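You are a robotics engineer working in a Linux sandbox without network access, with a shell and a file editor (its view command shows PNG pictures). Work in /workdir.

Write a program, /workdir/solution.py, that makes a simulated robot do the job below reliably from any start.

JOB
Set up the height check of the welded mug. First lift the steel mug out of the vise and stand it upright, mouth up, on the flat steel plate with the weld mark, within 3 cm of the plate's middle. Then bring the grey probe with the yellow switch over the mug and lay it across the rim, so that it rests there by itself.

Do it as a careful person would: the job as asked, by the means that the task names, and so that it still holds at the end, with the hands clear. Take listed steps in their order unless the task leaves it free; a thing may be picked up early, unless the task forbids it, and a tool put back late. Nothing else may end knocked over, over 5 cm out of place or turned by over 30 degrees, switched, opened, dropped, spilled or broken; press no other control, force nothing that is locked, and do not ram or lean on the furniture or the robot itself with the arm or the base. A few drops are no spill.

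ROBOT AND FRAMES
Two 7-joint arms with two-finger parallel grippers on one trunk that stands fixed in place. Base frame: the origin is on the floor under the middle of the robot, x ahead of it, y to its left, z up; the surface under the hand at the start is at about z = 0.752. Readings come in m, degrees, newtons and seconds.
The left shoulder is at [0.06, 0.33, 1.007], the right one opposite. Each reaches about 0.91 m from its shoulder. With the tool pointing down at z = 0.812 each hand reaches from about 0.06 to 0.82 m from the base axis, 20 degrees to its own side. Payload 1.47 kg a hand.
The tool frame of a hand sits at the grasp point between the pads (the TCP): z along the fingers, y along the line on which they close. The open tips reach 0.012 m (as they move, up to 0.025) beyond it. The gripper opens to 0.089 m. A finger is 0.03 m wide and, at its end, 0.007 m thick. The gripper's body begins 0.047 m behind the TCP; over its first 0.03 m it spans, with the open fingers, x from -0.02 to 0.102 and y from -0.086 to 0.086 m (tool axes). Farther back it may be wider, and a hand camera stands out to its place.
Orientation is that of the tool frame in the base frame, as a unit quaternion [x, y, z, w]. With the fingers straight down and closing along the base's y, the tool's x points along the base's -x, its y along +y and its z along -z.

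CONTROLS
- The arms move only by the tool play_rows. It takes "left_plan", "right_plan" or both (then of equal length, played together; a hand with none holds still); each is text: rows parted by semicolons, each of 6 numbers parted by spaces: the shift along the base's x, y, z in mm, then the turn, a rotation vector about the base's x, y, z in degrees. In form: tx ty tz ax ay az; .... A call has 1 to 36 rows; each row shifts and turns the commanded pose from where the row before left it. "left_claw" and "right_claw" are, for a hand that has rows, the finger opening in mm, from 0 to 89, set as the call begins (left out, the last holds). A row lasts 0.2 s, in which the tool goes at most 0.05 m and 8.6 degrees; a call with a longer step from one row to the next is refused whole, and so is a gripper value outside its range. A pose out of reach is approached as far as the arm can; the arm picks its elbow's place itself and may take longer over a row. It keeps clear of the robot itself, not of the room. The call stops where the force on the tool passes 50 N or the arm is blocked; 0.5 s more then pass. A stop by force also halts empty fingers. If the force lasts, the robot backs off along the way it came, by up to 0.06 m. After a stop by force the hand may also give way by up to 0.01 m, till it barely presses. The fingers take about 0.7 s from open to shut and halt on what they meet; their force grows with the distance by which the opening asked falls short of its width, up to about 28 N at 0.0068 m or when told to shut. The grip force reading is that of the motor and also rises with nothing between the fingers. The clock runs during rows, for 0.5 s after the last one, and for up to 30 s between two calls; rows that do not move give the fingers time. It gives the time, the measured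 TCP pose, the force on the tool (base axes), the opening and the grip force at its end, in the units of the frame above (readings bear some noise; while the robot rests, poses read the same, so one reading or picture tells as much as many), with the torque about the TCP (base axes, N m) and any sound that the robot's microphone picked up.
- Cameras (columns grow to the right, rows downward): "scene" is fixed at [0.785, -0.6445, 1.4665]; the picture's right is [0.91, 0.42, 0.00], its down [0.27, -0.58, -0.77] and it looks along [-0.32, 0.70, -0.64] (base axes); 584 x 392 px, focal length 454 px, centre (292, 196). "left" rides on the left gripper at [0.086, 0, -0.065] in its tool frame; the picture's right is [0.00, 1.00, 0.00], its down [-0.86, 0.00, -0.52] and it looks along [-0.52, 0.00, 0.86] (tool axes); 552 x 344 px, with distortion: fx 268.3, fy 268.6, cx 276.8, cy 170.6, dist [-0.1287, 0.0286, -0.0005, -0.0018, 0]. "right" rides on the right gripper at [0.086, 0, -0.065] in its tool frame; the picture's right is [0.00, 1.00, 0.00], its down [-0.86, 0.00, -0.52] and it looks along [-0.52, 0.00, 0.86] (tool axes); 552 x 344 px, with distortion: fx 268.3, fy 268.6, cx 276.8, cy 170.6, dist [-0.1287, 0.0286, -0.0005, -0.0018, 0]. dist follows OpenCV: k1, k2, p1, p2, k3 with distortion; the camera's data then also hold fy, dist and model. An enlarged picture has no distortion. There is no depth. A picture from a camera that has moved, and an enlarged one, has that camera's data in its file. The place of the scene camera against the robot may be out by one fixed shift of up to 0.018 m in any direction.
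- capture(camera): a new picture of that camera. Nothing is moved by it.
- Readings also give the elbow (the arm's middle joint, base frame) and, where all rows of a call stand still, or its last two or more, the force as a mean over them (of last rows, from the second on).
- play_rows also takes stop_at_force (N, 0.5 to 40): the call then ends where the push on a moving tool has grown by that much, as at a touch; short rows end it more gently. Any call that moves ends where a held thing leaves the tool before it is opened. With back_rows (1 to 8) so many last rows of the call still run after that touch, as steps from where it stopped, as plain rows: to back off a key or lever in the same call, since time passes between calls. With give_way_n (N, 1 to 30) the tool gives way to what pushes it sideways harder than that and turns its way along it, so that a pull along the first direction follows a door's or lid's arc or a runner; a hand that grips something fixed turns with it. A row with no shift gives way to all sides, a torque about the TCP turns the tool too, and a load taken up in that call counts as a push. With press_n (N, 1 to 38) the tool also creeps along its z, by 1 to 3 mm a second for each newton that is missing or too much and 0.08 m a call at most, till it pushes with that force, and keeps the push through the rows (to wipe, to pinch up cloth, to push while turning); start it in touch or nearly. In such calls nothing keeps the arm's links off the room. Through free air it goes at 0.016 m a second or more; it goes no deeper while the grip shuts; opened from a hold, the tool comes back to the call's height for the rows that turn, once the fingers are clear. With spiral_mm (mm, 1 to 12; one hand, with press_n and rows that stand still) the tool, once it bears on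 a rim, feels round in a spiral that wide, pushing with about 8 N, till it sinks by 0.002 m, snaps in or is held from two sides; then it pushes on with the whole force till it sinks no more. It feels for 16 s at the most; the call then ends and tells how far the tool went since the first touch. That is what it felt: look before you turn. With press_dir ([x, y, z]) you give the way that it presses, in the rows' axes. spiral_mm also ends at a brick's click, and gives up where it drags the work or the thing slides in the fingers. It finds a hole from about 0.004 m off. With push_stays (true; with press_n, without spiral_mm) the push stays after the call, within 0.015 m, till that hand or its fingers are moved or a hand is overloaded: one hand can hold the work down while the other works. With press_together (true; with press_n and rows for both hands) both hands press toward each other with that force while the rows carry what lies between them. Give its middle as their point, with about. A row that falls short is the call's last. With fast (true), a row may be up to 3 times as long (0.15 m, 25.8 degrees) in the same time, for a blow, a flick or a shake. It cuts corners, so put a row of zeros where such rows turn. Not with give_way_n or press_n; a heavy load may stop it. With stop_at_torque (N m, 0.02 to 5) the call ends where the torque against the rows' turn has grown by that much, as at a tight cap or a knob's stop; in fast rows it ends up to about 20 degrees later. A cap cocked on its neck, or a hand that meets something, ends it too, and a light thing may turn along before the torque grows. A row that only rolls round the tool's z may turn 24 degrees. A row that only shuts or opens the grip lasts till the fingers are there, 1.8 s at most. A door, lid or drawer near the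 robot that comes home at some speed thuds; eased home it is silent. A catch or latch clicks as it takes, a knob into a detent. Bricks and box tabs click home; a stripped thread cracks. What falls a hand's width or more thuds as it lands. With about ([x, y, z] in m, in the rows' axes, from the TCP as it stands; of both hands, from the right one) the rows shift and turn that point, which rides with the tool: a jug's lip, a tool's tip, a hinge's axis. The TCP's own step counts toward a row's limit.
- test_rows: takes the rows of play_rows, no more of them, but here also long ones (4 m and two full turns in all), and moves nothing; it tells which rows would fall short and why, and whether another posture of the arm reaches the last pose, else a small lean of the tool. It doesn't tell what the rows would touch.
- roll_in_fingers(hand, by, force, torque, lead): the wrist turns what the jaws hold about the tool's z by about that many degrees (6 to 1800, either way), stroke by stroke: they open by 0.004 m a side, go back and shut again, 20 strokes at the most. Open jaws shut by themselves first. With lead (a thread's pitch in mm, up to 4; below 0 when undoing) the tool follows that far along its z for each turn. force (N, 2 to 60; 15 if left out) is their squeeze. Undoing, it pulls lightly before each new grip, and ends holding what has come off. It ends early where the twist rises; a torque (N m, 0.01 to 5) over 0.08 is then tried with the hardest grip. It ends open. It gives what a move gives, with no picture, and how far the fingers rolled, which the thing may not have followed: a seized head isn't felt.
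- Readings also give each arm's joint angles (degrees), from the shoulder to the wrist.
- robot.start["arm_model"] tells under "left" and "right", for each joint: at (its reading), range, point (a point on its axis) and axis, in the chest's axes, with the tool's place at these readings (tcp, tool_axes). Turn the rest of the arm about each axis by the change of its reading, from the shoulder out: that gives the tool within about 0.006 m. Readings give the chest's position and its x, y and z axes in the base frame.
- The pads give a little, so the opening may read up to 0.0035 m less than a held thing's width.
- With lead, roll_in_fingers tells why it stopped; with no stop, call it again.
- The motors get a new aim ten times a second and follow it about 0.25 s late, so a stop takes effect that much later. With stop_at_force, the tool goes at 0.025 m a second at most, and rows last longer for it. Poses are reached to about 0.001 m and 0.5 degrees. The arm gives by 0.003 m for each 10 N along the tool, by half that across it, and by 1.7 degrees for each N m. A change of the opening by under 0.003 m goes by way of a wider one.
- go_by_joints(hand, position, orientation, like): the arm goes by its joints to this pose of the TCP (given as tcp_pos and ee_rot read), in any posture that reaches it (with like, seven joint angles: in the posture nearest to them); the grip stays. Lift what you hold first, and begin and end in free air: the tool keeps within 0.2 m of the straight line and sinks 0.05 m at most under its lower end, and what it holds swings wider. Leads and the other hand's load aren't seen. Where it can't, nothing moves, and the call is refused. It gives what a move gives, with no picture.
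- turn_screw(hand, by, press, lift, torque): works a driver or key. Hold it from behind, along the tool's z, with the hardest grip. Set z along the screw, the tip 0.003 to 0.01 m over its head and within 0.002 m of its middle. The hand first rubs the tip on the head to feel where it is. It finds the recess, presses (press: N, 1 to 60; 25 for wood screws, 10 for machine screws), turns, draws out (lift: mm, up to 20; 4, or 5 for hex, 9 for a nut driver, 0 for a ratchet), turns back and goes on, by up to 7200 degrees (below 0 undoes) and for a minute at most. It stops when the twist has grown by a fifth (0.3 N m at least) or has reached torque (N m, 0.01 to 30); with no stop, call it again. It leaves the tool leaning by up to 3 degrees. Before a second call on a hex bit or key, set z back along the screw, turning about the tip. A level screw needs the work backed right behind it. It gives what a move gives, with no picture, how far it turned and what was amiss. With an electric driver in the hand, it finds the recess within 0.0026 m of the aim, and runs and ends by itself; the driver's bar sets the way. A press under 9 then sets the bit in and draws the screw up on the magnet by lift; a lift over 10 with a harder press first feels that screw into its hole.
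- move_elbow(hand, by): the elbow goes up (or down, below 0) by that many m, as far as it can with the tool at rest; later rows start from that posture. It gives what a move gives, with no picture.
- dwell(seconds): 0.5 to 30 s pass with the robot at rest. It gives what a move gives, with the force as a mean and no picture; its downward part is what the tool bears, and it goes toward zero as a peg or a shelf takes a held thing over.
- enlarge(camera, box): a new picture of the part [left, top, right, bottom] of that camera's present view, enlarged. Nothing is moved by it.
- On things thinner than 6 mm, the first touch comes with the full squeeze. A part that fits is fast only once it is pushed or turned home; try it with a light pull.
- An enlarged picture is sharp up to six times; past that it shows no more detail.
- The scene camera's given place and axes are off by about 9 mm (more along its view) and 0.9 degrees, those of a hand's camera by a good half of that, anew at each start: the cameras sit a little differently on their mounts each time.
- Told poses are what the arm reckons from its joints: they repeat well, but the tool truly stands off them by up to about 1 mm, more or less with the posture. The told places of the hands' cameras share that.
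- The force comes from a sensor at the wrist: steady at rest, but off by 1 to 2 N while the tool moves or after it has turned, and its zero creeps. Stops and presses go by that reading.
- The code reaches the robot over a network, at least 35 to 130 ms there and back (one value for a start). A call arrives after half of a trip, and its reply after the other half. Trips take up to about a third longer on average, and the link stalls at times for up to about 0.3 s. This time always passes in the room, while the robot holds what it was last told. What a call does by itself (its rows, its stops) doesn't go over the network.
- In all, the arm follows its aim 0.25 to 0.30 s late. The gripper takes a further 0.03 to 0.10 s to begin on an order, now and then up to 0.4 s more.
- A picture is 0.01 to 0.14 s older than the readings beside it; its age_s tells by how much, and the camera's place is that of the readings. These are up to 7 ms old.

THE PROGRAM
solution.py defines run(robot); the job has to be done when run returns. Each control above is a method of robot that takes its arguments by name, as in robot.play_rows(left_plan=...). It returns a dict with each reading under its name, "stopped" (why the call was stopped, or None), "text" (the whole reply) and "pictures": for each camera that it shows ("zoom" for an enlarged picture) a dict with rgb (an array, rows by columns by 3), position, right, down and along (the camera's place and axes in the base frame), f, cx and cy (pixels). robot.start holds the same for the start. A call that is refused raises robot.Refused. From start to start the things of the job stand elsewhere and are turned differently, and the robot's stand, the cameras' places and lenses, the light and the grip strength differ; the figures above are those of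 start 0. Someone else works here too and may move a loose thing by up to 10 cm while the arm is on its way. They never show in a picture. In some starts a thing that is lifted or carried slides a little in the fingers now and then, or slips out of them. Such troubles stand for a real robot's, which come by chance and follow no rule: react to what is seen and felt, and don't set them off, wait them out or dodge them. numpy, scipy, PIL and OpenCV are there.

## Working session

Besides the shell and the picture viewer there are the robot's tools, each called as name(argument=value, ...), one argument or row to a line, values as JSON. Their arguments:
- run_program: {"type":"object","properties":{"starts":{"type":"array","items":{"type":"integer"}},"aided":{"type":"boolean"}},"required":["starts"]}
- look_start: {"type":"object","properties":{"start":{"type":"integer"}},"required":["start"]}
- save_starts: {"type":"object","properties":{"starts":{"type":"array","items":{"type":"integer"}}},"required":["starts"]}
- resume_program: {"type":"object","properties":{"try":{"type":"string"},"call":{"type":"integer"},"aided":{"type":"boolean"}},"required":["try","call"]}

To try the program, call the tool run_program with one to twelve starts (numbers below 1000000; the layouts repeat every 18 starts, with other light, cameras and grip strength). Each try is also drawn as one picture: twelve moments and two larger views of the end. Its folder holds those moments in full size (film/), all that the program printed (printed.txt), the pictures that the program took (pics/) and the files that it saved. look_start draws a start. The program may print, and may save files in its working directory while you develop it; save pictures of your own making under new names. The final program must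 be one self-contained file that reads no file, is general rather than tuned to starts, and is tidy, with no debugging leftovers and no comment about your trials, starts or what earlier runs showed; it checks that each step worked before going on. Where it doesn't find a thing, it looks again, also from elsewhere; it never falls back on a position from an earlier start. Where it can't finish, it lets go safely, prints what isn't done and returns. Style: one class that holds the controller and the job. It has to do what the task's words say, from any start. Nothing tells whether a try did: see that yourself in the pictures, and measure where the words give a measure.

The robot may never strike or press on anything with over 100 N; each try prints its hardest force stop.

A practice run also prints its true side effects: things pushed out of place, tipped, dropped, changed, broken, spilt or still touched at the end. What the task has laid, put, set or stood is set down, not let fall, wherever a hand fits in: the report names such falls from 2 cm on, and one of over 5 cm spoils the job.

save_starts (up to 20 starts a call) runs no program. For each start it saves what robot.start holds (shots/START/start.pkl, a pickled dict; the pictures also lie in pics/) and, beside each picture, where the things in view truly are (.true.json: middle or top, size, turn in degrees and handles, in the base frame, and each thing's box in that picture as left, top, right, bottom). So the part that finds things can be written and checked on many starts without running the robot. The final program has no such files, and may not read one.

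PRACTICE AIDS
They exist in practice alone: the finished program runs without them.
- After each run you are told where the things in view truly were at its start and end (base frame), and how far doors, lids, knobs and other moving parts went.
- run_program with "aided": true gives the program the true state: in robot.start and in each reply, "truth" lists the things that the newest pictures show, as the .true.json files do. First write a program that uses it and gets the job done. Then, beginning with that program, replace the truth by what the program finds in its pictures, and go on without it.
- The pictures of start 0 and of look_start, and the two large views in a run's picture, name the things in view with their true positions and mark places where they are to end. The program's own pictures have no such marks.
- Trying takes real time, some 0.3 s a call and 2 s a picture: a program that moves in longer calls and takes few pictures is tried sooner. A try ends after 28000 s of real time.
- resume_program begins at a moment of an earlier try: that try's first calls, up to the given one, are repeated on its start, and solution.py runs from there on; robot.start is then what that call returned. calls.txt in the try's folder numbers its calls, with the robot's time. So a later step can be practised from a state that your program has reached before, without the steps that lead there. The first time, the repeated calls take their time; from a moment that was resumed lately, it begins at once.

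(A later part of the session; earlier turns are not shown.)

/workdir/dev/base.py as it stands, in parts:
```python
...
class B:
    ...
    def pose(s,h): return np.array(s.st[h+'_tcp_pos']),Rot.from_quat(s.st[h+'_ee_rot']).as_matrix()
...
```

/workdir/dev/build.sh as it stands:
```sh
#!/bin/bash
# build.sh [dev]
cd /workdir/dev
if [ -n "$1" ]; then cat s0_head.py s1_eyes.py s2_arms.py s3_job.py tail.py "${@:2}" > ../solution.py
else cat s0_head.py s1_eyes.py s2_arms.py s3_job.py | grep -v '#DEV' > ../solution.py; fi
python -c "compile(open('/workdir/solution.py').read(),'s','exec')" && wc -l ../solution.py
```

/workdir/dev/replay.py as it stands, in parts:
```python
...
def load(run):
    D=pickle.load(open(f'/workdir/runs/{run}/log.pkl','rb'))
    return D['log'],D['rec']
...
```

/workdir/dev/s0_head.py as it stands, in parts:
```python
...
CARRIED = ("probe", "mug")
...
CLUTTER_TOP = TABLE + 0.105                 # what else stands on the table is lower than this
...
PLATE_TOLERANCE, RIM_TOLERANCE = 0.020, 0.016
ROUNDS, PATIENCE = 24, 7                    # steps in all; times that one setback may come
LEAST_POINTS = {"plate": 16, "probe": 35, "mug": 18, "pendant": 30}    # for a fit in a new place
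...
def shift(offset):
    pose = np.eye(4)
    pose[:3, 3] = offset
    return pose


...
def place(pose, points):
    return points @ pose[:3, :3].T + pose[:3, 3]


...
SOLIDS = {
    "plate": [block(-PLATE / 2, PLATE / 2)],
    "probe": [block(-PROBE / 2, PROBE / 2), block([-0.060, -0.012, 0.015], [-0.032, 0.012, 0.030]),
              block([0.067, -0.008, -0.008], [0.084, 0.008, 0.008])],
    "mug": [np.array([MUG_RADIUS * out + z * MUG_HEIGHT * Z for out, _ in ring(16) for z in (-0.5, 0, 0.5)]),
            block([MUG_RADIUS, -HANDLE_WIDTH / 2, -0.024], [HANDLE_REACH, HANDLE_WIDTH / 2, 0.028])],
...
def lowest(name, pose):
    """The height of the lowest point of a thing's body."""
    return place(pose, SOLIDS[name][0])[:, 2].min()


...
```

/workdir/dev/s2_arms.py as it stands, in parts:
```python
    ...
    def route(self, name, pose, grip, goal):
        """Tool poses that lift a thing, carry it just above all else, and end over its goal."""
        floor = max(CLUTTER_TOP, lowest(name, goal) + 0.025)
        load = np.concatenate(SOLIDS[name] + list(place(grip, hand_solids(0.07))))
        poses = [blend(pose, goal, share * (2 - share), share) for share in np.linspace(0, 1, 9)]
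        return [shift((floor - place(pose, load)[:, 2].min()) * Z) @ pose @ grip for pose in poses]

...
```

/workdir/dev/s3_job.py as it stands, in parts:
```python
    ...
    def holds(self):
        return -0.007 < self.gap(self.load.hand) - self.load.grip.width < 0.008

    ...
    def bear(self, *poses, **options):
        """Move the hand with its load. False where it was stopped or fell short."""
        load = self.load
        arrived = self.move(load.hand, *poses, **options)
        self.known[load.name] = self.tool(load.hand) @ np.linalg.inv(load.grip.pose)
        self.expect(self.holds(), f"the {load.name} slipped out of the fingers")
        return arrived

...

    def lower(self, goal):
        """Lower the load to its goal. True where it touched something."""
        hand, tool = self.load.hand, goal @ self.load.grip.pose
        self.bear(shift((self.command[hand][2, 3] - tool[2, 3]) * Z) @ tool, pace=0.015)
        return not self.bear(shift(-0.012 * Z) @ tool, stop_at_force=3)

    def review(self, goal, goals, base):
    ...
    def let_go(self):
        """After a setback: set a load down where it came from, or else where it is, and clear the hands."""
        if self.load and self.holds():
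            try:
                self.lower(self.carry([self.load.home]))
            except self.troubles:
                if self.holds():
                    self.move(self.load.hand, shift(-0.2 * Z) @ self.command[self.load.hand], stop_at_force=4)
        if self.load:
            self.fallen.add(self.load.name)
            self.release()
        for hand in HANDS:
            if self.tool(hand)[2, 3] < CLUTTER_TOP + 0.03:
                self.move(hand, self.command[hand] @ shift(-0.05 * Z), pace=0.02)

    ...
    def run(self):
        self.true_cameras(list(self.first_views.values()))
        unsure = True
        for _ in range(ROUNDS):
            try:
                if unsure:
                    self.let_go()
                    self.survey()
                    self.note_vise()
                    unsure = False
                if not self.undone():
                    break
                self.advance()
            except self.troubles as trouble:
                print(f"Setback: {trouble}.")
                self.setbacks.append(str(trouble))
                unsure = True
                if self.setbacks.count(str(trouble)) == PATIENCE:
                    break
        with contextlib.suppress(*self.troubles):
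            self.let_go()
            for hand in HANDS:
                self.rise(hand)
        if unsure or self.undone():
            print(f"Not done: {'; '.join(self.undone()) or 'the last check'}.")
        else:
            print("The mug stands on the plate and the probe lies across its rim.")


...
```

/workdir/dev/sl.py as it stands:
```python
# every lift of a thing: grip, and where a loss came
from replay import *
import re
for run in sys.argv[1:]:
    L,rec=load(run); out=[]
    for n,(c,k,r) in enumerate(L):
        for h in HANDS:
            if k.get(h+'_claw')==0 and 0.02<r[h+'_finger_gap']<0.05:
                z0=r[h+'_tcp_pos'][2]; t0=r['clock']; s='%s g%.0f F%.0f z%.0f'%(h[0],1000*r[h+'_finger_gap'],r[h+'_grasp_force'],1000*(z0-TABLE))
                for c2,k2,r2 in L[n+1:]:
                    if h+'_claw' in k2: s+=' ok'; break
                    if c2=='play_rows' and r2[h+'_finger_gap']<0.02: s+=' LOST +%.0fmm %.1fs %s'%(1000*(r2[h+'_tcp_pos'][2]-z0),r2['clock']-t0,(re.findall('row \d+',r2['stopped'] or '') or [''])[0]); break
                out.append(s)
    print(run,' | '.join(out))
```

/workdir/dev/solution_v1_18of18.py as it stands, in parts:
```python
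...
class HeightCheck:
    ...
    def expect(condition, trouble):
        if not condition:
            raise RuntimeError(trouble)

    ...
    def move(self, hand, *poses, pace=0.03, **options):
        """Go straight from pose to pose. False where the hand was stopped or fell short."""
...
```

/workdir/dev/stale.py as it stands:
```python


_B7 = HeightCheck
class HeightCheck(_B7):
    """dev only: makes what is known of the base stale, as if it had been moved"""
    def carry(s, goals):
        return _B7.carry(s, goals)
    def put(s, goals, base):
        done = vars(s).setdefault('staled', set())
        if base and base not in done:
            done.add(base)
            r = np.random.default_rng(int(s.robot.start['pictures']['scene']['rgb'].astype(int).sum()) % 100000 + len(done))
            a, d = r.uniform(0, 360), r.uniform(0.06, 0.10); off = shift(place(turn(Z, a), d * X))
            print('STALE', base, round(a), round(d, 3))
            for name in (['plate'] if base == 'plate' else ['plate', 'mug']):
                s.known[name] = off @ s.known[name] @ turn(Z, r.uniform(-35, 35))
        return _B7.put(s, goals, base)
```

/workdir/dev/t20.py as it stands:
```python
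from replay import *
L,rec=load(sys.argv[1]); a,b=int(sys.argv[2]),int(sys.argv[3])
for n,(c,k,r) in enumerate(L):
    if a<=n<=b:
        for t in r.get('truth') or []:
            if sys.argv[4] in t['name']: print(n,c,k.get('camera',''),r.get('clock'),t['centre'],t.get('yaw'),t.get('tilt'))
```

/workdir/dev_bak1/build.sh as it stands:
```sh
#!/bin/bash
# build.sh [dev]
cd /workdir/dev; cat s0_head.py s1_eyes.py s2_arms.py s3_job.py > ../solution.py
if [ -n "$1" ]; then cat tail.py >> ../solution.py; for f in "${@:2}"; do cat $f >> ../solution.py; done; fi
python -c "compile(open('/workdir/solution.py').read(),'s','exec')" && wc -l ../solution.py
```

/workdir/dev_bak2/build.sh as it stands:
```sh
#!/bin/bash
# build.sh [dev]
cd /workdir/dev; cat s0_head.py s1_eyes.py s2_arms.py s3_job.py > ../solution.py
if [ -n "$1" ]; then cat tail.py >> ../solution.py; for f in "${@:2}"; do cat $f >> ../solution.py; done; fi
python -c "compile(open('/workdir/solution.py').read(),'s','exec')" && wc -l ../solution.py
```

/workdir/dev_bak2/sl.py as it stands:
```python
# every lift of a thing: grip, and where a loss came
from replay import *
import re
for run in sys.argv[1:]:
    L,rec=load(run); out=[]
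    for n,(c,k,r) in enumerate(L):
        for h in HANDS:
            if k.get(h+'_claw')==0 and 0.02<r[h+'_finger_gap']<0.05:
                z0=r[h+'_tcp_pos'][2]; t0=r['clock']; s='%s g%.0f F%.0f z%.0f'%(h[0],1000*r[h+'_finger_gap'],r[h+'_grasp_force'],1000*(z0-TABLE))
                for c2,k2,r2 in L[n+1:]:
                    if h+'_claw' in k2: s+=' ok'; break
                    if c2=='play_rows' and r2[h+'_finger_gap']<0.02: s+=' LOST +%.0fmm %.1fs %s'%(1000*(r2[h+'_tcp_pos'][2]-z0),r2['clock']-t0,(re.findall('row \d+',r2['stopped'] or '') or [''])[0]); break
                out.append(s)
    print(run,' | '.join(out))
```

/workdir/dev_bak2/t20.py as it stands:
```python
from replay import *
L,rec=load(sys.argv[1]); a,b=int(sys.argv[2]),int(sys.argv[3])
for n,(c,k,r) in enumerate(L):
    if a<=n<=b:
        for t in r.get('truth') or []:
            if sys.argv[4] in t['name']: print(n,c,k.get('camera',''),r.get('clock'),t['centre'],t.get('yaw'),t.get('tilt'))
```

```bash
cd /workdir/dev; python - <<'E'
def edit(p,*pairs):
    s=open(p).read()
    for a,b in pairs:
        assert s.count(a)==1,(p,a,s.count(a))
        s=s.replace(a,b)
    open(p,'w').write(s)
edit('s2_arms.py',
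('''        floor = max(CLUTTER_TOP, lowest(name, goal) + 0.025)
''','''        other = next(other for other in CARRIED if other != name)
        top = place(self.known[other], np.concatenate(SOLIDS[other]))[:, 2].max()
        floor = max(CLUTTER_TOP, lowest(name, goal) + 0.025, top + 0.025)
'''))
E
(timeout 550 python t19.py 1 0 1 3 6 > /tmp/a.txt &) ; timeout 550 python t19.py 2 8 11 13 16; sleep 20; cat /tmp/a.txt
```

```text
[(('down', 'rim'), 41), (('flat', 'rim'), 26), (('side', 'rim'), 1), (('side', 'tip'), 32)]
3 flat NONE [ 0.892 -0.015] gap 61 0.2s
[(('down', 'rim'), 32), (('flat', 'NONE'), 1), (('flat', 'rim'), 30), (('side', 'tip'), 37)]
```

```bash
cd /workdir/dev; cat > offc.py <<'E'


_B8 = HeightCheck
class HeightCheck(_B8):
    """dev only: first sets the mug (and the probe on it) off the middle"""
    phase = 0
    def on_plate(s):
        G = _B8.on_plate(s)
        if s.phase: return G
        p = s.known['plate']; d = p[:3, 0] * np.sign(p[0, 0]) * 0.03
        return [shift(d) @ g for g in G]
    def mug_stands(s):
        if not s.phase and 'probe' in s.set_down: s.phase = 1; print('PHASE 1')
        return _B8.mug_stands(s) if s.phase else 'mug' in s.set_down
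E
./build.sh dev offc.py
```

```text
1360 ../solution.py
```

run_program(
  starts=[5,9,16,0],
  aided=true,
)

```text
start 5: the program ran to its end; ended at 220 s after 193 calls; force stops 0; side effects: none; picture: runs/027_start5/film.png
truly, at the start (base frame, m): steel mug middle [0.654, 0.528, 0.856], turned 135.0 degrees; weld test plate middle [0.479, 0.247, 0.758], turned -45.0 degrees; laser height probe middle [0.513, 0.612, 0.767], turned 45.0 degrees; probe switch middle [0.474, 0.573, 0.789], turned to 0.0 degrees (shut 0.0, open 60.0); pendant stop button middle [0.452, 0.765, 0.836], slid to 0.0 (shut 0.0, open 0.006); pendant enabling button middle [0.396, 0.742, 0.796], slid to -0.0 (shut 0.0, open 0.003); vise jaw middle [0.707, 0.488, 0.822], slid to 0.0 (shut -0.07, open 0.036); RUN key middle [0.321, 0.794, 0.812], slid to -0.0 (shut 0.0, open 0.002); HOLD key middle [0.293, 0.797, 0.812], slid to -0.0 (shut 0.0, open 0.002); machine vise middle [0.703, 0.492, 0.798], turned -45.0 degrees; GAS key middle [0.265, 0.801, 0.812], slid to -0.0 (shut 0.0, open 0.002); SPEED key middle [0.325, 0.822, 0.812], slid to -0.0 (shut 0.0, open 0.002); REC key middle [0.297, 0.826, 0.812], slid to -0.0 (shut 0.0, open 0.002); CLEAR key middle [0.236, 0.804, 0.812], slid to -0.0 (shut 0.0, open 0.002); DEL key middle [0.268, 0.829, 0.812], slid to -0.0 (shut 0.0, open 0.002)
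truly, at the end (base frame, m): steel mug middle [0.483, 0.259, 0.819], turned 72.0 degrees; weld test plate middle [0.479, 0.247, 0.758], turned -45.0 degrees; laser height probe middle [0.479, 0.239, 0.889], turned 15.0 degrees; probe switch middle [0.425, 0.225, 0.911], turned to 0.0 degrees (shut 0.0, open 60.0); clear spatter guard middle [0.771, 0.32, 0.787], turned -51.0 degrees; vise jaw middle [0.707, 0.488, 0.822], slid to 0.0 (shut -0.07, open 0.036); machine vise middle [0.703, 0.492, 0.798], turned -45.0 degrees; vise screw middle [0.833, 0.362, 0.821], turned to 0.0 degrees (shut 0.0, open 360.0)
truly, parts that move: probe switch turns from 0 (shut) to 60 (open) degrees: 0 at the start, 0 to 0 on the way, 0 at the end; pendant stop button slides from 0 (shut) to 6 (open) mm: 0 at the start, 0 to 0 on the way, 0 at the end; pendant enabling button slides from 0 (shut) to 3 (open) mm: -0 at the start, -0 to -0 on the way, -0 at the end; vise jaw slides from -70 (shut) to 36 (open) mm: 0 at the start, 0 to 0 on the way, 0 at the end; RUN key slides from 0 (shut) to 2 (open) mm: -0 at the start, -0 to -0 on the way, -0 at the end; HOLD key slides from 0 (shut) to 2 (open) mm: -0 at the start, -0 to -0 on the way, -0 at the end; GAS key slides from 0 (shut) to 2 (open) mm: -0 at the start, -0 to -0 on the way, -0 at the end; SPEED key slides from 0 (shut) to 2 (open) mm: -0 at the start, -0 to -0 on the way, -0 at the end
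PHASE 1
Setback: the probe slipped out of the fingers.
The mug stands on the plate and the probe lies across its rim.

start 9: the program ran to its end; ended at 230 s after 196 calls; force stops 0; side effects: none; picture: runs/027_start9/film.png
truly, at the start (base frame, m): steel mug middle [0.686, -0.089, 0.856], turned 90.0 degrees; weld test plate middle [0.412, 0.035, 0.758], turned 41.0 degrees; laser height probe middle [0.646, 0.07, 0.767], turned 0.0 degrees; probe switch middle [0.59, 0.07, 0.789], turned to 0.0 degrees (shut 0.0, open 60.0); GAS key middle [0.603, 0.379, 0.812], slid to -0.0 (shut 0.0, open 0.002); HOLD key middle [0.621, 0.356, 0.812], slid to -0.0 (shut 0.0, open 0.002); clear spatter guard middle [0.622, -0.319, 0.787], turned -96.0 degrees; pendant enabling button middle [0.655, 0.245, 0.796], slid to -0.0 (shut 0.0, open 0.003); CLEAR key middle [0.586, 0.401, 0.812], slid to -0.0 (shut 0.0, open 0.002)
truly, at the end (base frame, m): steel mug middle [0.423, 0.046, 0.819], turned 46.0 degrees; weld test plate middle [0.412, 0.035, 0.758], turned 41.0 degrees; laser height probe middle [0.409, 0.031, 0.889], turned 0.0 degrees; probe switch middle [0.353, 0.031, 0.911], turned to 0.0 degrees (shut 0.0, open 60.0); vise jaw middle [0.695, -0.155, 0.822], slid to 0.0 (shut -0.07, open 0.036); machine vise middle [0.695, -0.149, 0.798], turned -90.0 degrees
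truly, parts that move: probe switch turns from 0 (shut) to 60 (open) degrees: 0 at the start, 0 to 0 on the way, 0 at the end; GAS key slides from 0 (shut) to 2 (open) mm: -0 at the start, -0 to -0 on the way, -0 at the end; HOLD key slides from 0 (shut) to 2 (open) mm: -0 at the start, -0 to -0 on the way, -0 at the end; pendant enabling button slides from 0 (shut) to 3 (open) mm: -0 at the start, -0 to -0 on the way, -0 at the end; CLEAR key slides from 0 (shut) to 2 (open) mm: -0 at the start, -0 to -0 on the way, -0 at the end; vise jaw slides from -70 (shut) to 36 (open) mm: 0 at the start, 0 to 0 on the way, 0 at the end; vise screw turns from 0 (shut) to 360 (open) degrees: 0 at the start, 0 to 0 on the way, 0 at the end; pendant stop button slides from 0 (shut) to 6 (open) mm: 0 at the start, 0 to 0 on the way, 0 at the end
PHASE 1
The mug stands on the plate and the probe lies across its rim.

start 16: the program ran to its end; ended at 244 s after 195 calls; force stops 0; side effects: none; picture: runs/027_start16/film.png
truly, at the start (base frame, m): steel mug middle [0.786, -0.039, 0.856], turned 90.0 degrees; weld test plate middle [0.598, -0.136, 0.758], turned -109.0 degrees; laser height probe middle [0.746, 0.12, 0.767], turned 0.0 degrees; probe switch middle [0.69, 0.12, 0.789], turned to 0.0 degrees (shut 0.0, open 60.0); pendant enabling button middle [0.755, 0.295, 0.796], slid to -0.0 (shut 0.0, open 0.003)
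truly, at the end (base frame, m): steel mug middle [0.603, -0.15, 0.819], turned -67.0 degrees; weld test plate middle [0.598, -0.136, 0.758], turned -109.0 degrees; laser height probe middle [0.596, -0.134, 0.889], turned 15.0 degrees; probe switch middle [0.543, -0.148, 0.911], turned to 0.0 degrees (shut 0.0, open 60.0); vise jaw middle [0.795, -0.105, 0.822], slid to 0.0 (shut -0.07, open 0.036); clear spatter guard middle [0.722, -0.269, 0.787], turned -96.0 degrees; machine vise middle [0.795, -0.099, 0.798], turned -90.0 degrees; vise screw middle [0.795, -0.283, 0.821], turned to 0.0 degrees (shut 0.0, open 360.0)
truly, parts that move: probe switch turns from 0 (shut) to 60 (open) degrees: 0 at the start, 0 to 0 on the way, 0 at the end; pendant enabling button slides from 0 (shut) to 3 (open) mm: -0 at the start, -0 to -0 on the way, -0 at the end; vise jaw slides from -70 (shut) to 36 (open) mm: 0 at the start, 0 to 0 on the way, 0 at the end; vise screw turns from 0 (shut) to 360 (open) degrees: 0 at the start, 0 to 0 on the way, 0 at the end; pendant stop button slides from 0 (shut) to 6 (open) mm: 0 at the start, 0 to 0 on the way, 0 at the end; RUN key slides from 0 (shut) to 2 (open) mm: -0 at the start, -0 to -0 on the way, -0 at the end; pendant mode switch turns from 0 (shut) to 60 (open) degrees: 0 at the start, 0 to 0 on the way, 0 at the end; SPEED key slides from 0 (shut) to 2 (open) mm: -0 at the start, -0 to -0 on the way, -0 at the end
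PHASE 1
The mug stands on the plate and the probe lies across its rim.

start 0: the program ran to its end; ended at 407 s after 372 calls; force stops 0; side effects: none; picture: runs/027_start0/film.png
truly, at the start (base frame, m): steel mug middle [0.786, -0.089, 0.856], turned 90.0 degrees; weld test plate middle [0.474, -0.21, 0.758], turned 41.0 degrees; laser height probe middle [0.746, 0.07, 0.767], turned 0.0 degrees; clear spatter guard middle [0.722, -0.319, 0.787], turned -96.0 degrees
truly, at the end (base frame, m): steel mug middle [0.486, -0.216, 0.819], turned -31.0 degrees; weld test plate middle [0.474, -0.21, 0.758], turned 41.0 degrees; laser height probe middle [0.469, -0.207, 0.889], turned -120.0 degrees; probe switch middle [0.497, -0.159, 0.911], turned to 0.0 degrees (shut 0.0, open 60.0); clear spatter guard middle [0.722, -0.319, 0.787], turned -96.0 degrees; vise jaw middle [0.795, -0.155, 0.822], slid to 0.0 (shut -0.07, open 0.036); vise screw middle [0.795, -0.333, 0.821], turned to 0.0 degrees (shut 0.0, open 360.0); machine vise middle [0.795, -0.149, 0.798], turned -90.0 degrees
truly, parts that move: vise jaw slides from -70 (shut) to 36 (open) mm: 0 at the start, 0 to 0 on the way, 0 at the end; probe switch turns from 0 (shut) to 60 (open) degrees: 0 at the start, 0 to 0 on the way, 0 at the end; vise screw turns from 0 (shut) to 360 (open) degrees: 0 at the start, 0 to 0 on the way, 0 at the end; pendant stop button slides from 0 (shut) to 6 (open) mm: 0 at the start, 0 to 0 on the way, 0 at the end; pendant enabling button slides from 0 (shut) to 3 (open) mm: -0 at the start, -0 to -0 on the way, -0 at the end; RUN key slides from 0 (shut) to 2 (open) mm: -0 at the start, -0 to -0 on the way, -0 at the end; pendant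 mode switch turns from 0 (shut) to 60 (open) degrees: 0 at the start, 0 to 0 on the way, 0 at the end; SPEED key slides from 0 (shut) to 2 (open) mm: -0 at the start, -0 to -0 on the way, -0 at the end
Setback: the probe slipped out of the fingers.
Setback: the probe slipped out of the fingers.
Setback: the probe slipped out of the fingers.
Setback: the probe slipped out of the fingers.
PHASE 1
Setback: the probe slipped out of the fingers.
Setback: the probe slipped out of the fingers.
The mug stands on the plate and the probe lies across its rim.
```

```bash
cd /workdir/dev; sed -i "s/'row \\\\d+'/r'row \\\\d+'/" sl.py; python sl.py $(cd ../runs; ls -d 018* 02[267]*) 2>&1 | cut -c1-520
```

```text
018_start0 l g40 F28 z32 ok | r g43 F27 z60 ok
018_start10 l g40 F28 z32 ok | l g42 F27 z43 ok | l g42 F27 z45 ok | l g40 F28 z45 ok
018_start16 l g40 F28 z32 ok | l g40 F28 z44 ok
018_start2 l g40 F28 z33 ok | r g30 F27 z50 ok
018_start4 l g40 F28 z32 ok
018_start5 l g40 F27 z28 ok | l g40 F27 z37 ok
018_start6 r g40 F28 z32 LOST +70mm 2.1s row 8 | r g40 F27 z32 ok
018_start7 l g40 F28 z32 ok | l g40 F28 z32 ok
022_start14 l g44 F23 z38 ok
022_start5 l g44 F27 z35 ok
022_start9 l g44 F26 z37 ok
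026_start12 l g40 F28 z33 ok | l g40 F28 z31 ok
026_start16 l g40 F28 z32 ok | l g31 F28 z56 ok | r g40 F28 z30 ok
026_start2 l g40 F28 z31 ok | l g40 F28 z31 ok
026_start5 l g40 F27 z28 ok
026_start7 l g40 F28 z31 ok | l g40 F29 z31 ok
027_start0 l g40 F27 z32 LOST +124mm 3.1s row 13 | l g40 F28 z32 LOST +90mm 2.5s row 10 | l g40 F28 z32 LOST +95mm 2.5s row 10 | l g40 F28 z32 LOST +100mm 2.7s row 11 | l g40 F28 z31 ok | r g40 F28 z150 LOST +-32mm 10.7s row 3 | r g40 F28 z27 LOST +147mm 3.2s  | r g40 F28 z29 ok
027_start16 l g40 F28 z31 ok | r g40 F28 z152 ok | r g40 F28 z30 ok
027_start5 l g40 F27 z28 ok | l g40 F27 z151 LOST +25mm 5.7s  | l g40 F26 z29 ok
027_start9 l g40 F26 z29 ok | r g40 F26 z150 ok | r g40 F26 z29 ok
```

```bash
cd /workdir; sed -n '/PLAN probe/,$p' runs/026_start16/long.txt | sed -n 15,36p | cut -c1-230; cd dev; python t20.py 026_start16 88 110 'height probe' | awk '{k=$(NF-4)$(NF-3)$(NF-2)} k!=p{print} {p=k}'
```

```text
[80 107s/173] play left {'left_claw': 0} [0.7455, 0.1208, 0.7837] F [-1.0, 0.3, 1.3] gap 0.04 q [26, 48, -10, 86, -4, 23, 25] 
[81 110s/178] play left {} [0.744, 0.122, 0.9305] F [-0.1, 0.0, -1.8] gap 0.04 q [26, 35, -10, 83, -4, 40, 23] 
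[84 110s/182] FIT held probe 3 59/0.30@0 59/0.30@0 err [1, 0, -1] tilt 1 0
[85 115s/188] play left {} [0.5753, -0.2209, 0.9307] F [0.2, 0.3, -1.2] gap 0.04 q [41, 43, 9, 71, -7, 42, 6] 
[88 115s/192] FIT held probe 3 80/0.32@0 80/0.32@0 err [0, 0, 0] tilt 2 2
[88 115s/192] FIT mug 3 32/0.32@0 12/0.15@32 11/0.12@42 9/0.10@37 6/0.06@52 err [14, 19, -2] tilt 2 0
[88 115s/192]    -> mug [3, 0, 0]
[91 115s/197] FIT mug 3 33/0.33@0 33/0.33@0 13/0.15@33 10/0.10@42 10/0.09@99 err [2, 0, -2] tilt 0 0
[91 115s/197]    -> mug [0, -1, 0]
[91 115s/197] LETGO
[92 122s/203] play left {} [0.7456, 0.1187, 0.8881] F [0.5, -0.5, -1.3] gap 0.04 q [25, 38, -9, 85, 0, 34, 21] 
[93 123s/205] play left {} [0.7456, 0.1187, 0.8884] F [0.0, 0.0, -1.6] gap 0.04 q [25, 38, -9, 85, 0, 34, 22] 
[94 124s/207] play left {'stop_at_force': 3} [0.7454, 0.1191, 0.8788] F [-0.1, 0.4, -1.8] gap 0.04 q [25, 39, -9, 85, 0, 33, 22] stopped in row 1 (left hand): the force on the tool changed by as much
[95 126s/208] play left {'left_claw': np.float64(56.0)} [0.745, 0.1189, 0.879] F [-0.3, 0.2, 0.1] gap 0.0562 q [25, 39, -9, 85, 0, 33, 22] 
[96 127s/209] play left {} [0.7131, 0.1213, 0.9518] F [-0.2, -0.1, 0.4] gap 0.0562 q [27, 28, -10, 91, -2, 39, 23] 
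[97 128s/211] play left {} [0.7136, 0.1214, 1.032] F [0.0, 0.5, 0.8] gap 0.0562 q [27, 25, -10, 82, -2, 51, 22] 
[103 128s/217] FIT plate 3 42/0.38@0 18/0.15@28 2/0.03@90 err [1, 0, -1] tilt 0 0
[103 128s/217]    -> plate [1, 0, 0]
[106 128s/222] FIT probe 3 95/0.34@0 95/0.34@0 37/0.17@8 37/0.20@6 36/0.16@4 err [2, -1, -2] tilt 91 90
[106 128s/222]    -> probe [1, -1, 0]
[109 128s/227] FIT mug 3 15/0.12@0 9/0.07@141 8/0.07@207 7/0.07@185 7/0.11@99 err [-145, -383, 23] tilt 136 0
[109 128s/227]    -> mug None
88 enlarge right None [0.576, -0.22, 0.914] -45.0 2
92 play_rows  122.0 [0.745, 0.118, 0.871] 1.0 3
93 play_rows  122.8 [0.745, 0.118, 0.872] 2.0 3
94 play_rows  124.2 [0.745, 0.119, 0.862] 2.0 3
95 play_rows  125.5 [0.797, 0.112, 0.772] 48.0 90
```

```bash
cd /workdir/dev; python - <<'E'
def edit(p,*pairs):
    s=open(p).read()
    for a,b in pairs:
        assert s.count(a)==1,(p,a,s.count(a))
        s=s.replace(a,b)
    open(p,'w').write(s)
edit('s0_head.py',('ROUNDS, PATIENCE = 24, 7 ','ROUNDS, PATIENCE = 28, 9 '))
edit('s3_job.py',
('''    def lower(self, goal):
''','''    def feel_down(self, bottom):
        """Sink toward this tool pose. True where the load touches; an early touch counts once it comes again."""
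        for _ in range(6):
            before = self.command[self.load.hand][2, 3]
            if self.bear(bottom, stop_at_force=3):
                return False
            height = self.command[self.load.hand][2, 3]
            if before - height < 0.003 or height - bottom[2, 3] < 0.022:
                break
        return True

    def lower(self, goal):
'''),
('''        return not self.bear(shift(-0.012 * Z) @ tool, stop_at_force=3)
''','''        return self.feel_down(shift(-0.012 * Z) @ tool)
'''),
('''                if self.holds():
                    self.move(self.load.hand, shift(-0.2 * Z) @ self.command[self.load.hand], stop_at_force=4)
''','''                with contextlib.suppress(*self.troubles):
                    self.expect(self.holds(), "there is nothing to set down")
                    self.feel_down(shift(-0.2 * Z) @ self.command[self.load.hand])
'''))
E
grep -n -A22 'def let_go' s3_job.py; cat > t28.py <<'E'
import pickle,glob,numpy as np
tot=0
for f in sorted(glob.glob('/workdir/runs/0[12]*/log.pkl')):
    try: L=pickle.load(open(f,'rb'))['log']
    except Exception: continue
    for n,(c,k,r) in enumerate(L):
        if k.get('stop_at_force')==3:
            h='left' if 'left_plan' in k else 'right'; tot+=1
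            dz=sum(float(x.split()[2]) for x in k[h+'_plan'].split(';'))/1000
            z0=[q[2][h+'_tcp_pos'][2] for q in L[:n] if h+'_tcp_pos' in q[2]][-1]; left=r[h+'_tcp_pos'][2]-(z0+dz)
            if left>0.018 or left<0.006: print(f.split('/')[-2],n,'went %.0f left %.0f'%(1000*(z0-r[h+'_tcp_pos'][2]),1000*left),r[h+'_force'],r[h+'_finger_gap'],(r['stopped'] or '')[:60])
print(tot)
E
python t28.py
```

```text
230:    def let_go(self):
231-        """After a setback: set a load down where it came from, or else where it is, and clear the hands."""
232-        if self.load and self.holds():
233-            try:
234-                self.lower(self.carry([self.load.home]))
235-            except self.troubles:
236-                with contextlib.suppress(*self.troubles):
237-                    self.expect(self.holds(), "there is nothing to set down")
238-                    self.feel_down(shift(-0.2 * Z) @ self.command[self.load.hand])
239-        if self.load:
240-            self.fallen.add(self.load.name)
241-            self.release()
242-        for hand in HANDS:
243-            if self.tool(hand)[2, 3] < CLUTTER_TOP + 0.03:
244-                self.move(hand, self.command[hand] @ shift(-0.05 * Z), pace=0.02)
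245-
246-    # ------------------------------------------------------------------ the job
247-
248-    def advance(self):
249-        """Do the step that the state of things calls for."""
250-        if self.mug_stands():
251-            moved = ((self.on_its_side() and len(self.setbacks) < 4 and self.transfer("probe", self.probe_tipped))
252-                     or self.transfer("probe", self.on_rim, "mug") or self.transfer("probe", self.probe_aside))
017_start26 50 went 83 left 24 [0.0, -0.3, -1.8] 0.0692 stopped in row 4 (right hand): the force on the tool changed
019_start13 161 went 72 left 52 [0.0, 0.2, -0.2] 0.0 stopped in row 4 (left hand): the held thing left the tool; 
026_start16 94 went 10 left 107 [-0.1, 0.4, -1.8] 0.04 stopped in row 1 (left hand): the force on the tool changed 
026_start2 95 went 95 left 22 [0.0, -0.4, -1.5] 0.0402 stopped in row 4 (left hand): the force on the tool changed 
026_start5 93 went 95 left 22 [0.0, 0.2, -1.7] 0.0399 stopped in row 4 (left hand): the force on the tool changed 
026_start7 106 went 96 left 21 [-0.3, 0.0, -0.9] 0.04 stopped in row 4 (left hand): the force on the tool changed 
027_start0 253 went 61 left 98 [-0.2, 0.5, -0.1] 0.0 stopped in row 3 (right hand): the held thing left the tool;
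118
```

```bash
cd /workdir/dev; python - <<'E'
def edit(p,*pairs):
    s=open(p).read()
    for a,b in pairs:
        assert s.count(a)==1,(p,a,s.count(a))
        s=s.replace(a,b)
    open(p,'w').write(s)
edit('s3_job.py',
('''                with contextlib.suppress(*self.troubles):
                    self.expect(self.holds(), "there is nothing to set down")
                    self.feel_down(''','''                if self.holds():
                    self.feel_down('''))
E
./build.sh dev stale.py
```

```text
1374 ../solution.py
```

run_program(
  starts=[5,16,7,14],
  aided=true,
)

```text
start 5: the program ran to its end; ended at 167 s after 145 calls; force stops 0; side effects: none; picture: runs/028_start5/film.png
truly, at the start (base frame, m): steel mug middle [0.654, 0.528, 0.856], turned 135.0 degrees; weld test plate middle [0.479, 0.247, 0.758], turned -45.0 degrees; laser height probe middle [0.513, 0.612, 0.767], turned 45.0 degrees; probe switch middle [0.474, 0.573, 0.789], turned to 0.0 degrees (shut 0.0, open 60.0); pendant stop button middle [0.452, 0.765, 0.836], slid to 0.0 (shut 0.0, open 0.006); pendant enabling button middle [0.396, 0.742, 0.796], slid to -0.0 (shut 0.0, open 0.003); vise jaw middle [0.707, 0.488, 0.822], slid to 0.0 (shut -0.07, open 0.036); RUN key middle [0.321, 0.794, 0.812], slid to -0.0 (shut 0.0, open 0.002); HOLD key middle [0.293, 0.797, 0.812], slid to -0.0 (shut 0.0, open 0.002); machine vise middle [0.703, 0.492, 0.798], turned -45.0 degrees; GAS key middle [0.265, 0.801, 0.812], slid to -0.0 (shut 0.0, open 0.002); SPEED key middle [0.325, 0.822, 0.812], slid to -0.0 (shut 0.0, open 0.002); REC key middle [0.297, 0.826, 0.812], slid to -0.0 (shut 0.0, open 0.002); CLEAR key middle [0.236, 0.804, 0.812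], slid to -0.0 (shut 0.0, open 0.002); DEL key middle [0.268, 0.829, 0.812], slid to -0.0 (shut 0.0, open 0.002)
truly, at the end (base frame, m): steel mug middle [0.479, 0.259, 0.819], turned 90.0 degrees; weld test plate middle [0.479, 0.247, 0.758], turned -45.0 degrees; laser height probe middle [0.48, 0.238, 0.889], turned 45.0 degrees; probe switch middle [0.441, 0.199, 0.911], turned to 0.0 degrees (shut 0.0, open 60.0); clear spatter guard middle [0.771, 0.32, 0.787], turned -51.0 degrees; vise jaw middle [0.707, 0.488, 0.822], slid to 0.0 (shut -0.07, open 0.036); machine vise middle [0.703, 0.492, 0.798], turned -45.0 degrees; vise screw middle [0.833, 0.362, 0.821], turned to 0.0 degrees (shut 0.0, open 360.0)
truly, parts that move: probe switch turns from 0 (shut) to 60 (open) degrees: 0 at the start, 0 to 0 on the way, 0 at the end; pendant stop button slides from 0 (shut) to 6 (open) mm: 0 at the start, 0 to 0 on the way, 0 at the end; pendant enabling button slides from 0 (shut) to 3 (open) mm: -0 at the start, -0 to -0 on the way, -0 at the end; vise jaw slides from -70 (shut) to 36 (open) mm: 0 at the start, 0 to 0 on the way, 0 at the end; RUN key slides from 0 (shut) to 2 (open) mm: -0 at the start, -0 to -0 on the way, -0 at the end; HOLD key slides from 0 (shut) to 2 (open) mm: -0 at the start, -0 to -0 on the way, -0 at the end; GAS key slides from 0 (shut) to 2 (open) mm: -0 at the start, -0 to -0 on the way, -0 at the end; SPEED key slides from 0 (shut) to 2 (open) mm: -0 at the start, -0 to -0 on the way, -0 at the end
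STALE plate 112 0.095
STALE mug 159 0.063
Setback: the mug is no longer in the middle of the plate.
The mug stands on the plate and the probe lies across its rim.

start 16: the program ran to its end; ended at 188 s after 145 calls; force stops 0; side effects: none; picture: runs/028_start16/film.png
truly, at the start (base frame, m): steel mug middle [0.786, -0.039, 0.856], turned 90.0 degrees; weld test plate middle [0.598, -0.136, 0.758], turned -109.0 degrees; laser height probe middle [0.746, 0.12, 0.767], turned 0.0 degrees; probe switch middle [0.69, 0.12, 0.789], turned to 0.0 degrees (shut 0.0, open 60.0); pendant enabling button middle [0.755, 0.295, 0.796], slid to -0.0 (shut 0.0, open 0.003)
truly, at the end (base frame, m): steel mug middle [0.603, -0.149, 0.819], turned -74.0 degrees; weld test plate middle [0.598, -0.136, 0.758], turned -109.0 degrees; laser height probe middle [0.598, -0.13, 0.889], turned -29.0 degrees; probe switch middle [0.55, -0.103, 0.911], turned to 0.0 degrees (shut 0.0, open 60.0); vise jaw middle [0.795, -0.105, 0.822], slid to 0.0 (shut -0.07, open 0.036); clear spatter guard middle [0.722, -0.269, 0.787], turned -96.0 degrees; machine vise middle [0.795, -0.099, 0.798], turned -90.0 degrees; vise screw middle [0.795, -0.283, 0.821], turned to 0.0 degrees (shut 0.0, open 360.0)
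truly, parts that move: probe switch turns from 0 (shut) to 60 (open) degrees: 0 at the start, 0 to 0 on the way, 0 at the end; pendant enabling button slides from 0 (shut) to 3 (open) mm: -0 at the start, -0 to -0 on the way, -0 at the end; vise jaw slides from -70 (shut) to 36 (open) mm: 0 at the start, 0 to 0 on the way, 0 at the end; vise screw turns from 0 (shut) to 360 (open) degrees: 0 at the start, 0 to 0 on the way, 0 at the end; pendant stop button slides from 0 (shut) to 6 (open) mm: 0 at the start, 0 to 0 on the way, 0 at the end; RUN key slides from 0 (shut) to 2 (open) mm: -0 at the start, -0 to -0 on the way, -0 at the end; pendant mode switch turns from 0 (shut) to 60 (open) degrees: 0 at the start, 0 to 0 on the way, 0 at the end; SPEED key slides from 0 (shut) to 2 (open) mm: -0 at the start, -0 to -0 on the way, -0 at the end
STALE plate 168 0.085
STALE mug 257 0.095
Setback: the mug is no longer in the middle of the plate.
The mug stands on the plate and the probe lies across its rim.

start 7: the program ran to its end; ended at 329 s after 286 calls; force stops 0; side effects: none; picture: runs/028_start7/film.png
truly, at the start (base frame, m): steel mug middle [0.686, 0.011, 0.856], turned 90.0 degrees; weld test plate middle [0.45, -0.216, 0.758], turned 155.0 degrees; laser height probe middle [0.646, 0.17, 0.767], turned 0.0 degrees; probe switch middle [0.59, 0.17, 0.789], turned to 0.0 degrees (shut 0.0, open 60.0); clear spatter guard middle [0.622, -0.219, 0.787], turned -96.0 degrees
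truly, at the end (base frame, m): steel mug middle [0.457, -0.203, 0.819], turned 60.0 degrees; weld test plate middle [0.45, -0.216, 0.758], turned 155.0 degrees; laser height probe middle [0.447, -0.22, 0.894], turned -59.0 degrees; probe switch middle [0.4, -0.183, 0.894], turned to 0.0 degrees (shut 0.0, open 60.0); clear spatter guard middle [0.622, -0.219, 0.787], turned -96.0 degrees; vise screw middle [0.695, -0.233, 0.821], turned to -0.0 degrees (shut 0.0, open 360.0); vise jaw middle [0.695, -0.055, 0.822], slid to 0.0 (shut -0.07, open 0.036); machine vise middle [0.695, -0.049, 0.798], turned -90.0 degrees
truly, parts that move: probe switch turns from 0 (shut) to 60 (open) degrees: 0 at the start, 0 to 0 on the way, 0 at the end; vise jaw slides from -70 (shut) to 36 (open) mm: 0 at the start, 0 to 0 on the way, 0 at the end; vise screw turns from 0 (shut) to 360 (open) degrees: 0 at the start, 0 to 0 on the way, -0 at the end; pendant stop button slides from 0 (shut) to 6 (open) mm: 0 at the start, 0 to 0 on the way, 0 at the end; pendant enabling button slides from 0 (shut) to 3 (open) mm: -0 at the start, -0 to -0 on the way, -0 at the end; RUN key slides from 0 (shut) to 2 (open) mm: -0 at the start, -0 to -0 on the way, -0 at the end; pendant mode switch turns from 0 (shut) to 60 (open) degrees: 0 at the start, 0 to 0 on the way, 0 at the end; SPEED key slides from 0 (shut) to 2 (open) mm: -0 at the start, -0 to -0 on the way, -0 at the end
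STALE plate 53 0.075
Setback: the probe slipped out of the fingers.
STALE mug 294 0.08
Setback: the mug is not where it was.
Setback: the probe slipped out of the fingers.
Setback: the probe slipped out of the fingers.
Setback: the probe slipped out of the fingers.
The mug stands on the plate and the probe lies across its rim.

start 14: the program ran to its end; ended at 183 s after 148 calls; force stops 0; side effects: none; picture: runs/028_start14/film.png
truly, at the start (base frame, m): steel mug middle [0.736, 0.061, 0.856], turned 90.0 degrees; weld test plate middle [0.526, -0.176, 0.758], turned 111.0 degrees; laser height probe middle [0.695, 0.22, 0.767], turned 0.0 degrees; probe switch middle [0.64, 0.22, 0.789], turned to 0.0 degrees (shut 0.0, open 60.0); clear spatter guard middle [0.672, -0.169, 0.787], turned -96.0 degrees
truly, at the end (base frame, m): steel mug middle [0.535, -0.185, 0.819], turned -45.0 degrees; weld test plate middle [0.526, -0.176, 0.758], turned 111.0 degrees; laser height probe middle [0.523, -0.173, 0.889], turned -30.0 degrees; probe switch middle [0.475, -0.145, 0.911], turned to 0.0 degrees (shut 0.0, open 60.0); clear spatter guard middle [0.672, -0.169, 0.787], turned -96.0 degrees; vise screw middle [0.745, -0.183, 0.821], turned to 0.0 degrees (shut 0.0, open 360.0); vise jaw middle [0.745, -0.005, 0.822], slid to 0.0 (shut -0.07, open 0.036); machine vise middle [0.745, 0.001, 0.798], turned -90.0 degrees
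truly, parts that move: probe switch turns from 0 (shut) to 60 (open) degrees: 0 at the start, 0 to 0 on the way, 0 at the end; vise jaw slides from -70 (shut) to 36 (open) mm: 0 at the start, 0 to 0 on the way, 0 at the end; vise screw turns from 0 (shut) to 360 (open) degrees: 0 at the start, 0 to 0 on the way, 0 at the end; pendant stop button slides from 0 (shut) to 6 (open) mm: 0 at the start, 0 to 0 on the way, 0 at the end; pendant enabling button slides from 0 (shut) to 3 (open) mm: -0 at the start, -0 to -0 on the way, -0 at the end; RUN key slides from 0 (shut) to 2 (open) mm: -0 at the start, -0 to -0 on the way, -0 at the end; pendant mode switch turns from 0 (shut) to 60 (open) degrees: 0 at the start, 0 to 0 on the way, 0 at the end; SPEED key slides from 0 (shut) to 2 (open) mm: -0 at the start, -0 to -0 on the way, -0 at the end
STALE plate 49 0.073
STALE mug 186 0.089
Setback: the mug is no longer in the middle of the plate.
The mug stands on the plate and the probe lies across its rim.
```

```bash
cd /workdir/dev && cat build.sh && ./build.sh && wc -l ../solution.py && awk 'length>120' ../solution.py | wc -l && grep -n '#DEV\|note(' ../solution.py; ls /workdir /workdir/runs | head -80
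```

```text
#!/bin/bash
# build.sh [dev]
cd /workdir/dev
if [ -n "$1" ]; then cat s0_head.py s1_eyes.py s2_arms.py s3_job.py tail.py "${@:2}" > ../solution.py
else cat s0_head.py s1_eyes.py s2_arms.py s3_job.py | grep -v '#DEV' > ../solution.py; fi
python -c "compile(open('/workdir/solution.py').read(),'s','exec')" && wc -l ../solution.py
1293 ../solution.py
1293 ../solution.py
0
/workdir:
dev
dev_bak1
dev_bak2
pics
runs
shots
solution.py
start0
sum.py

/workdir/runs:
002_start5
003_start2
004_start2
005_start20
005_start21
005_start23
005_start24
005_start25
005_start27
006_start21
006_start22
006_start26
006_start28
006_start29
006_start30
006_start31
006_start32
007_start21
007_start26
007_start33
007_start34
007_start35
007_start36
007_start37
007_start38
007_start39
007_start40
007_start41
007_start42
009_start0
009_start10
009_start5
010_start0
011_start0
012_start10
013_start1
013_start2
013_start3
013_start4
013_start6
013_start7
014_start0
014_start1
014_start11
014_start12
014_start3
014_start4
014_start8
014_start9
015_start0
015_start1
015_start11
015_start3
015_start36
015_start9
016_start0
016_start1
016_start11
016_start3
016_start36
016_start9
017_start0
017_start14
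017_start16
017_start2
017_start26
017_start5
```

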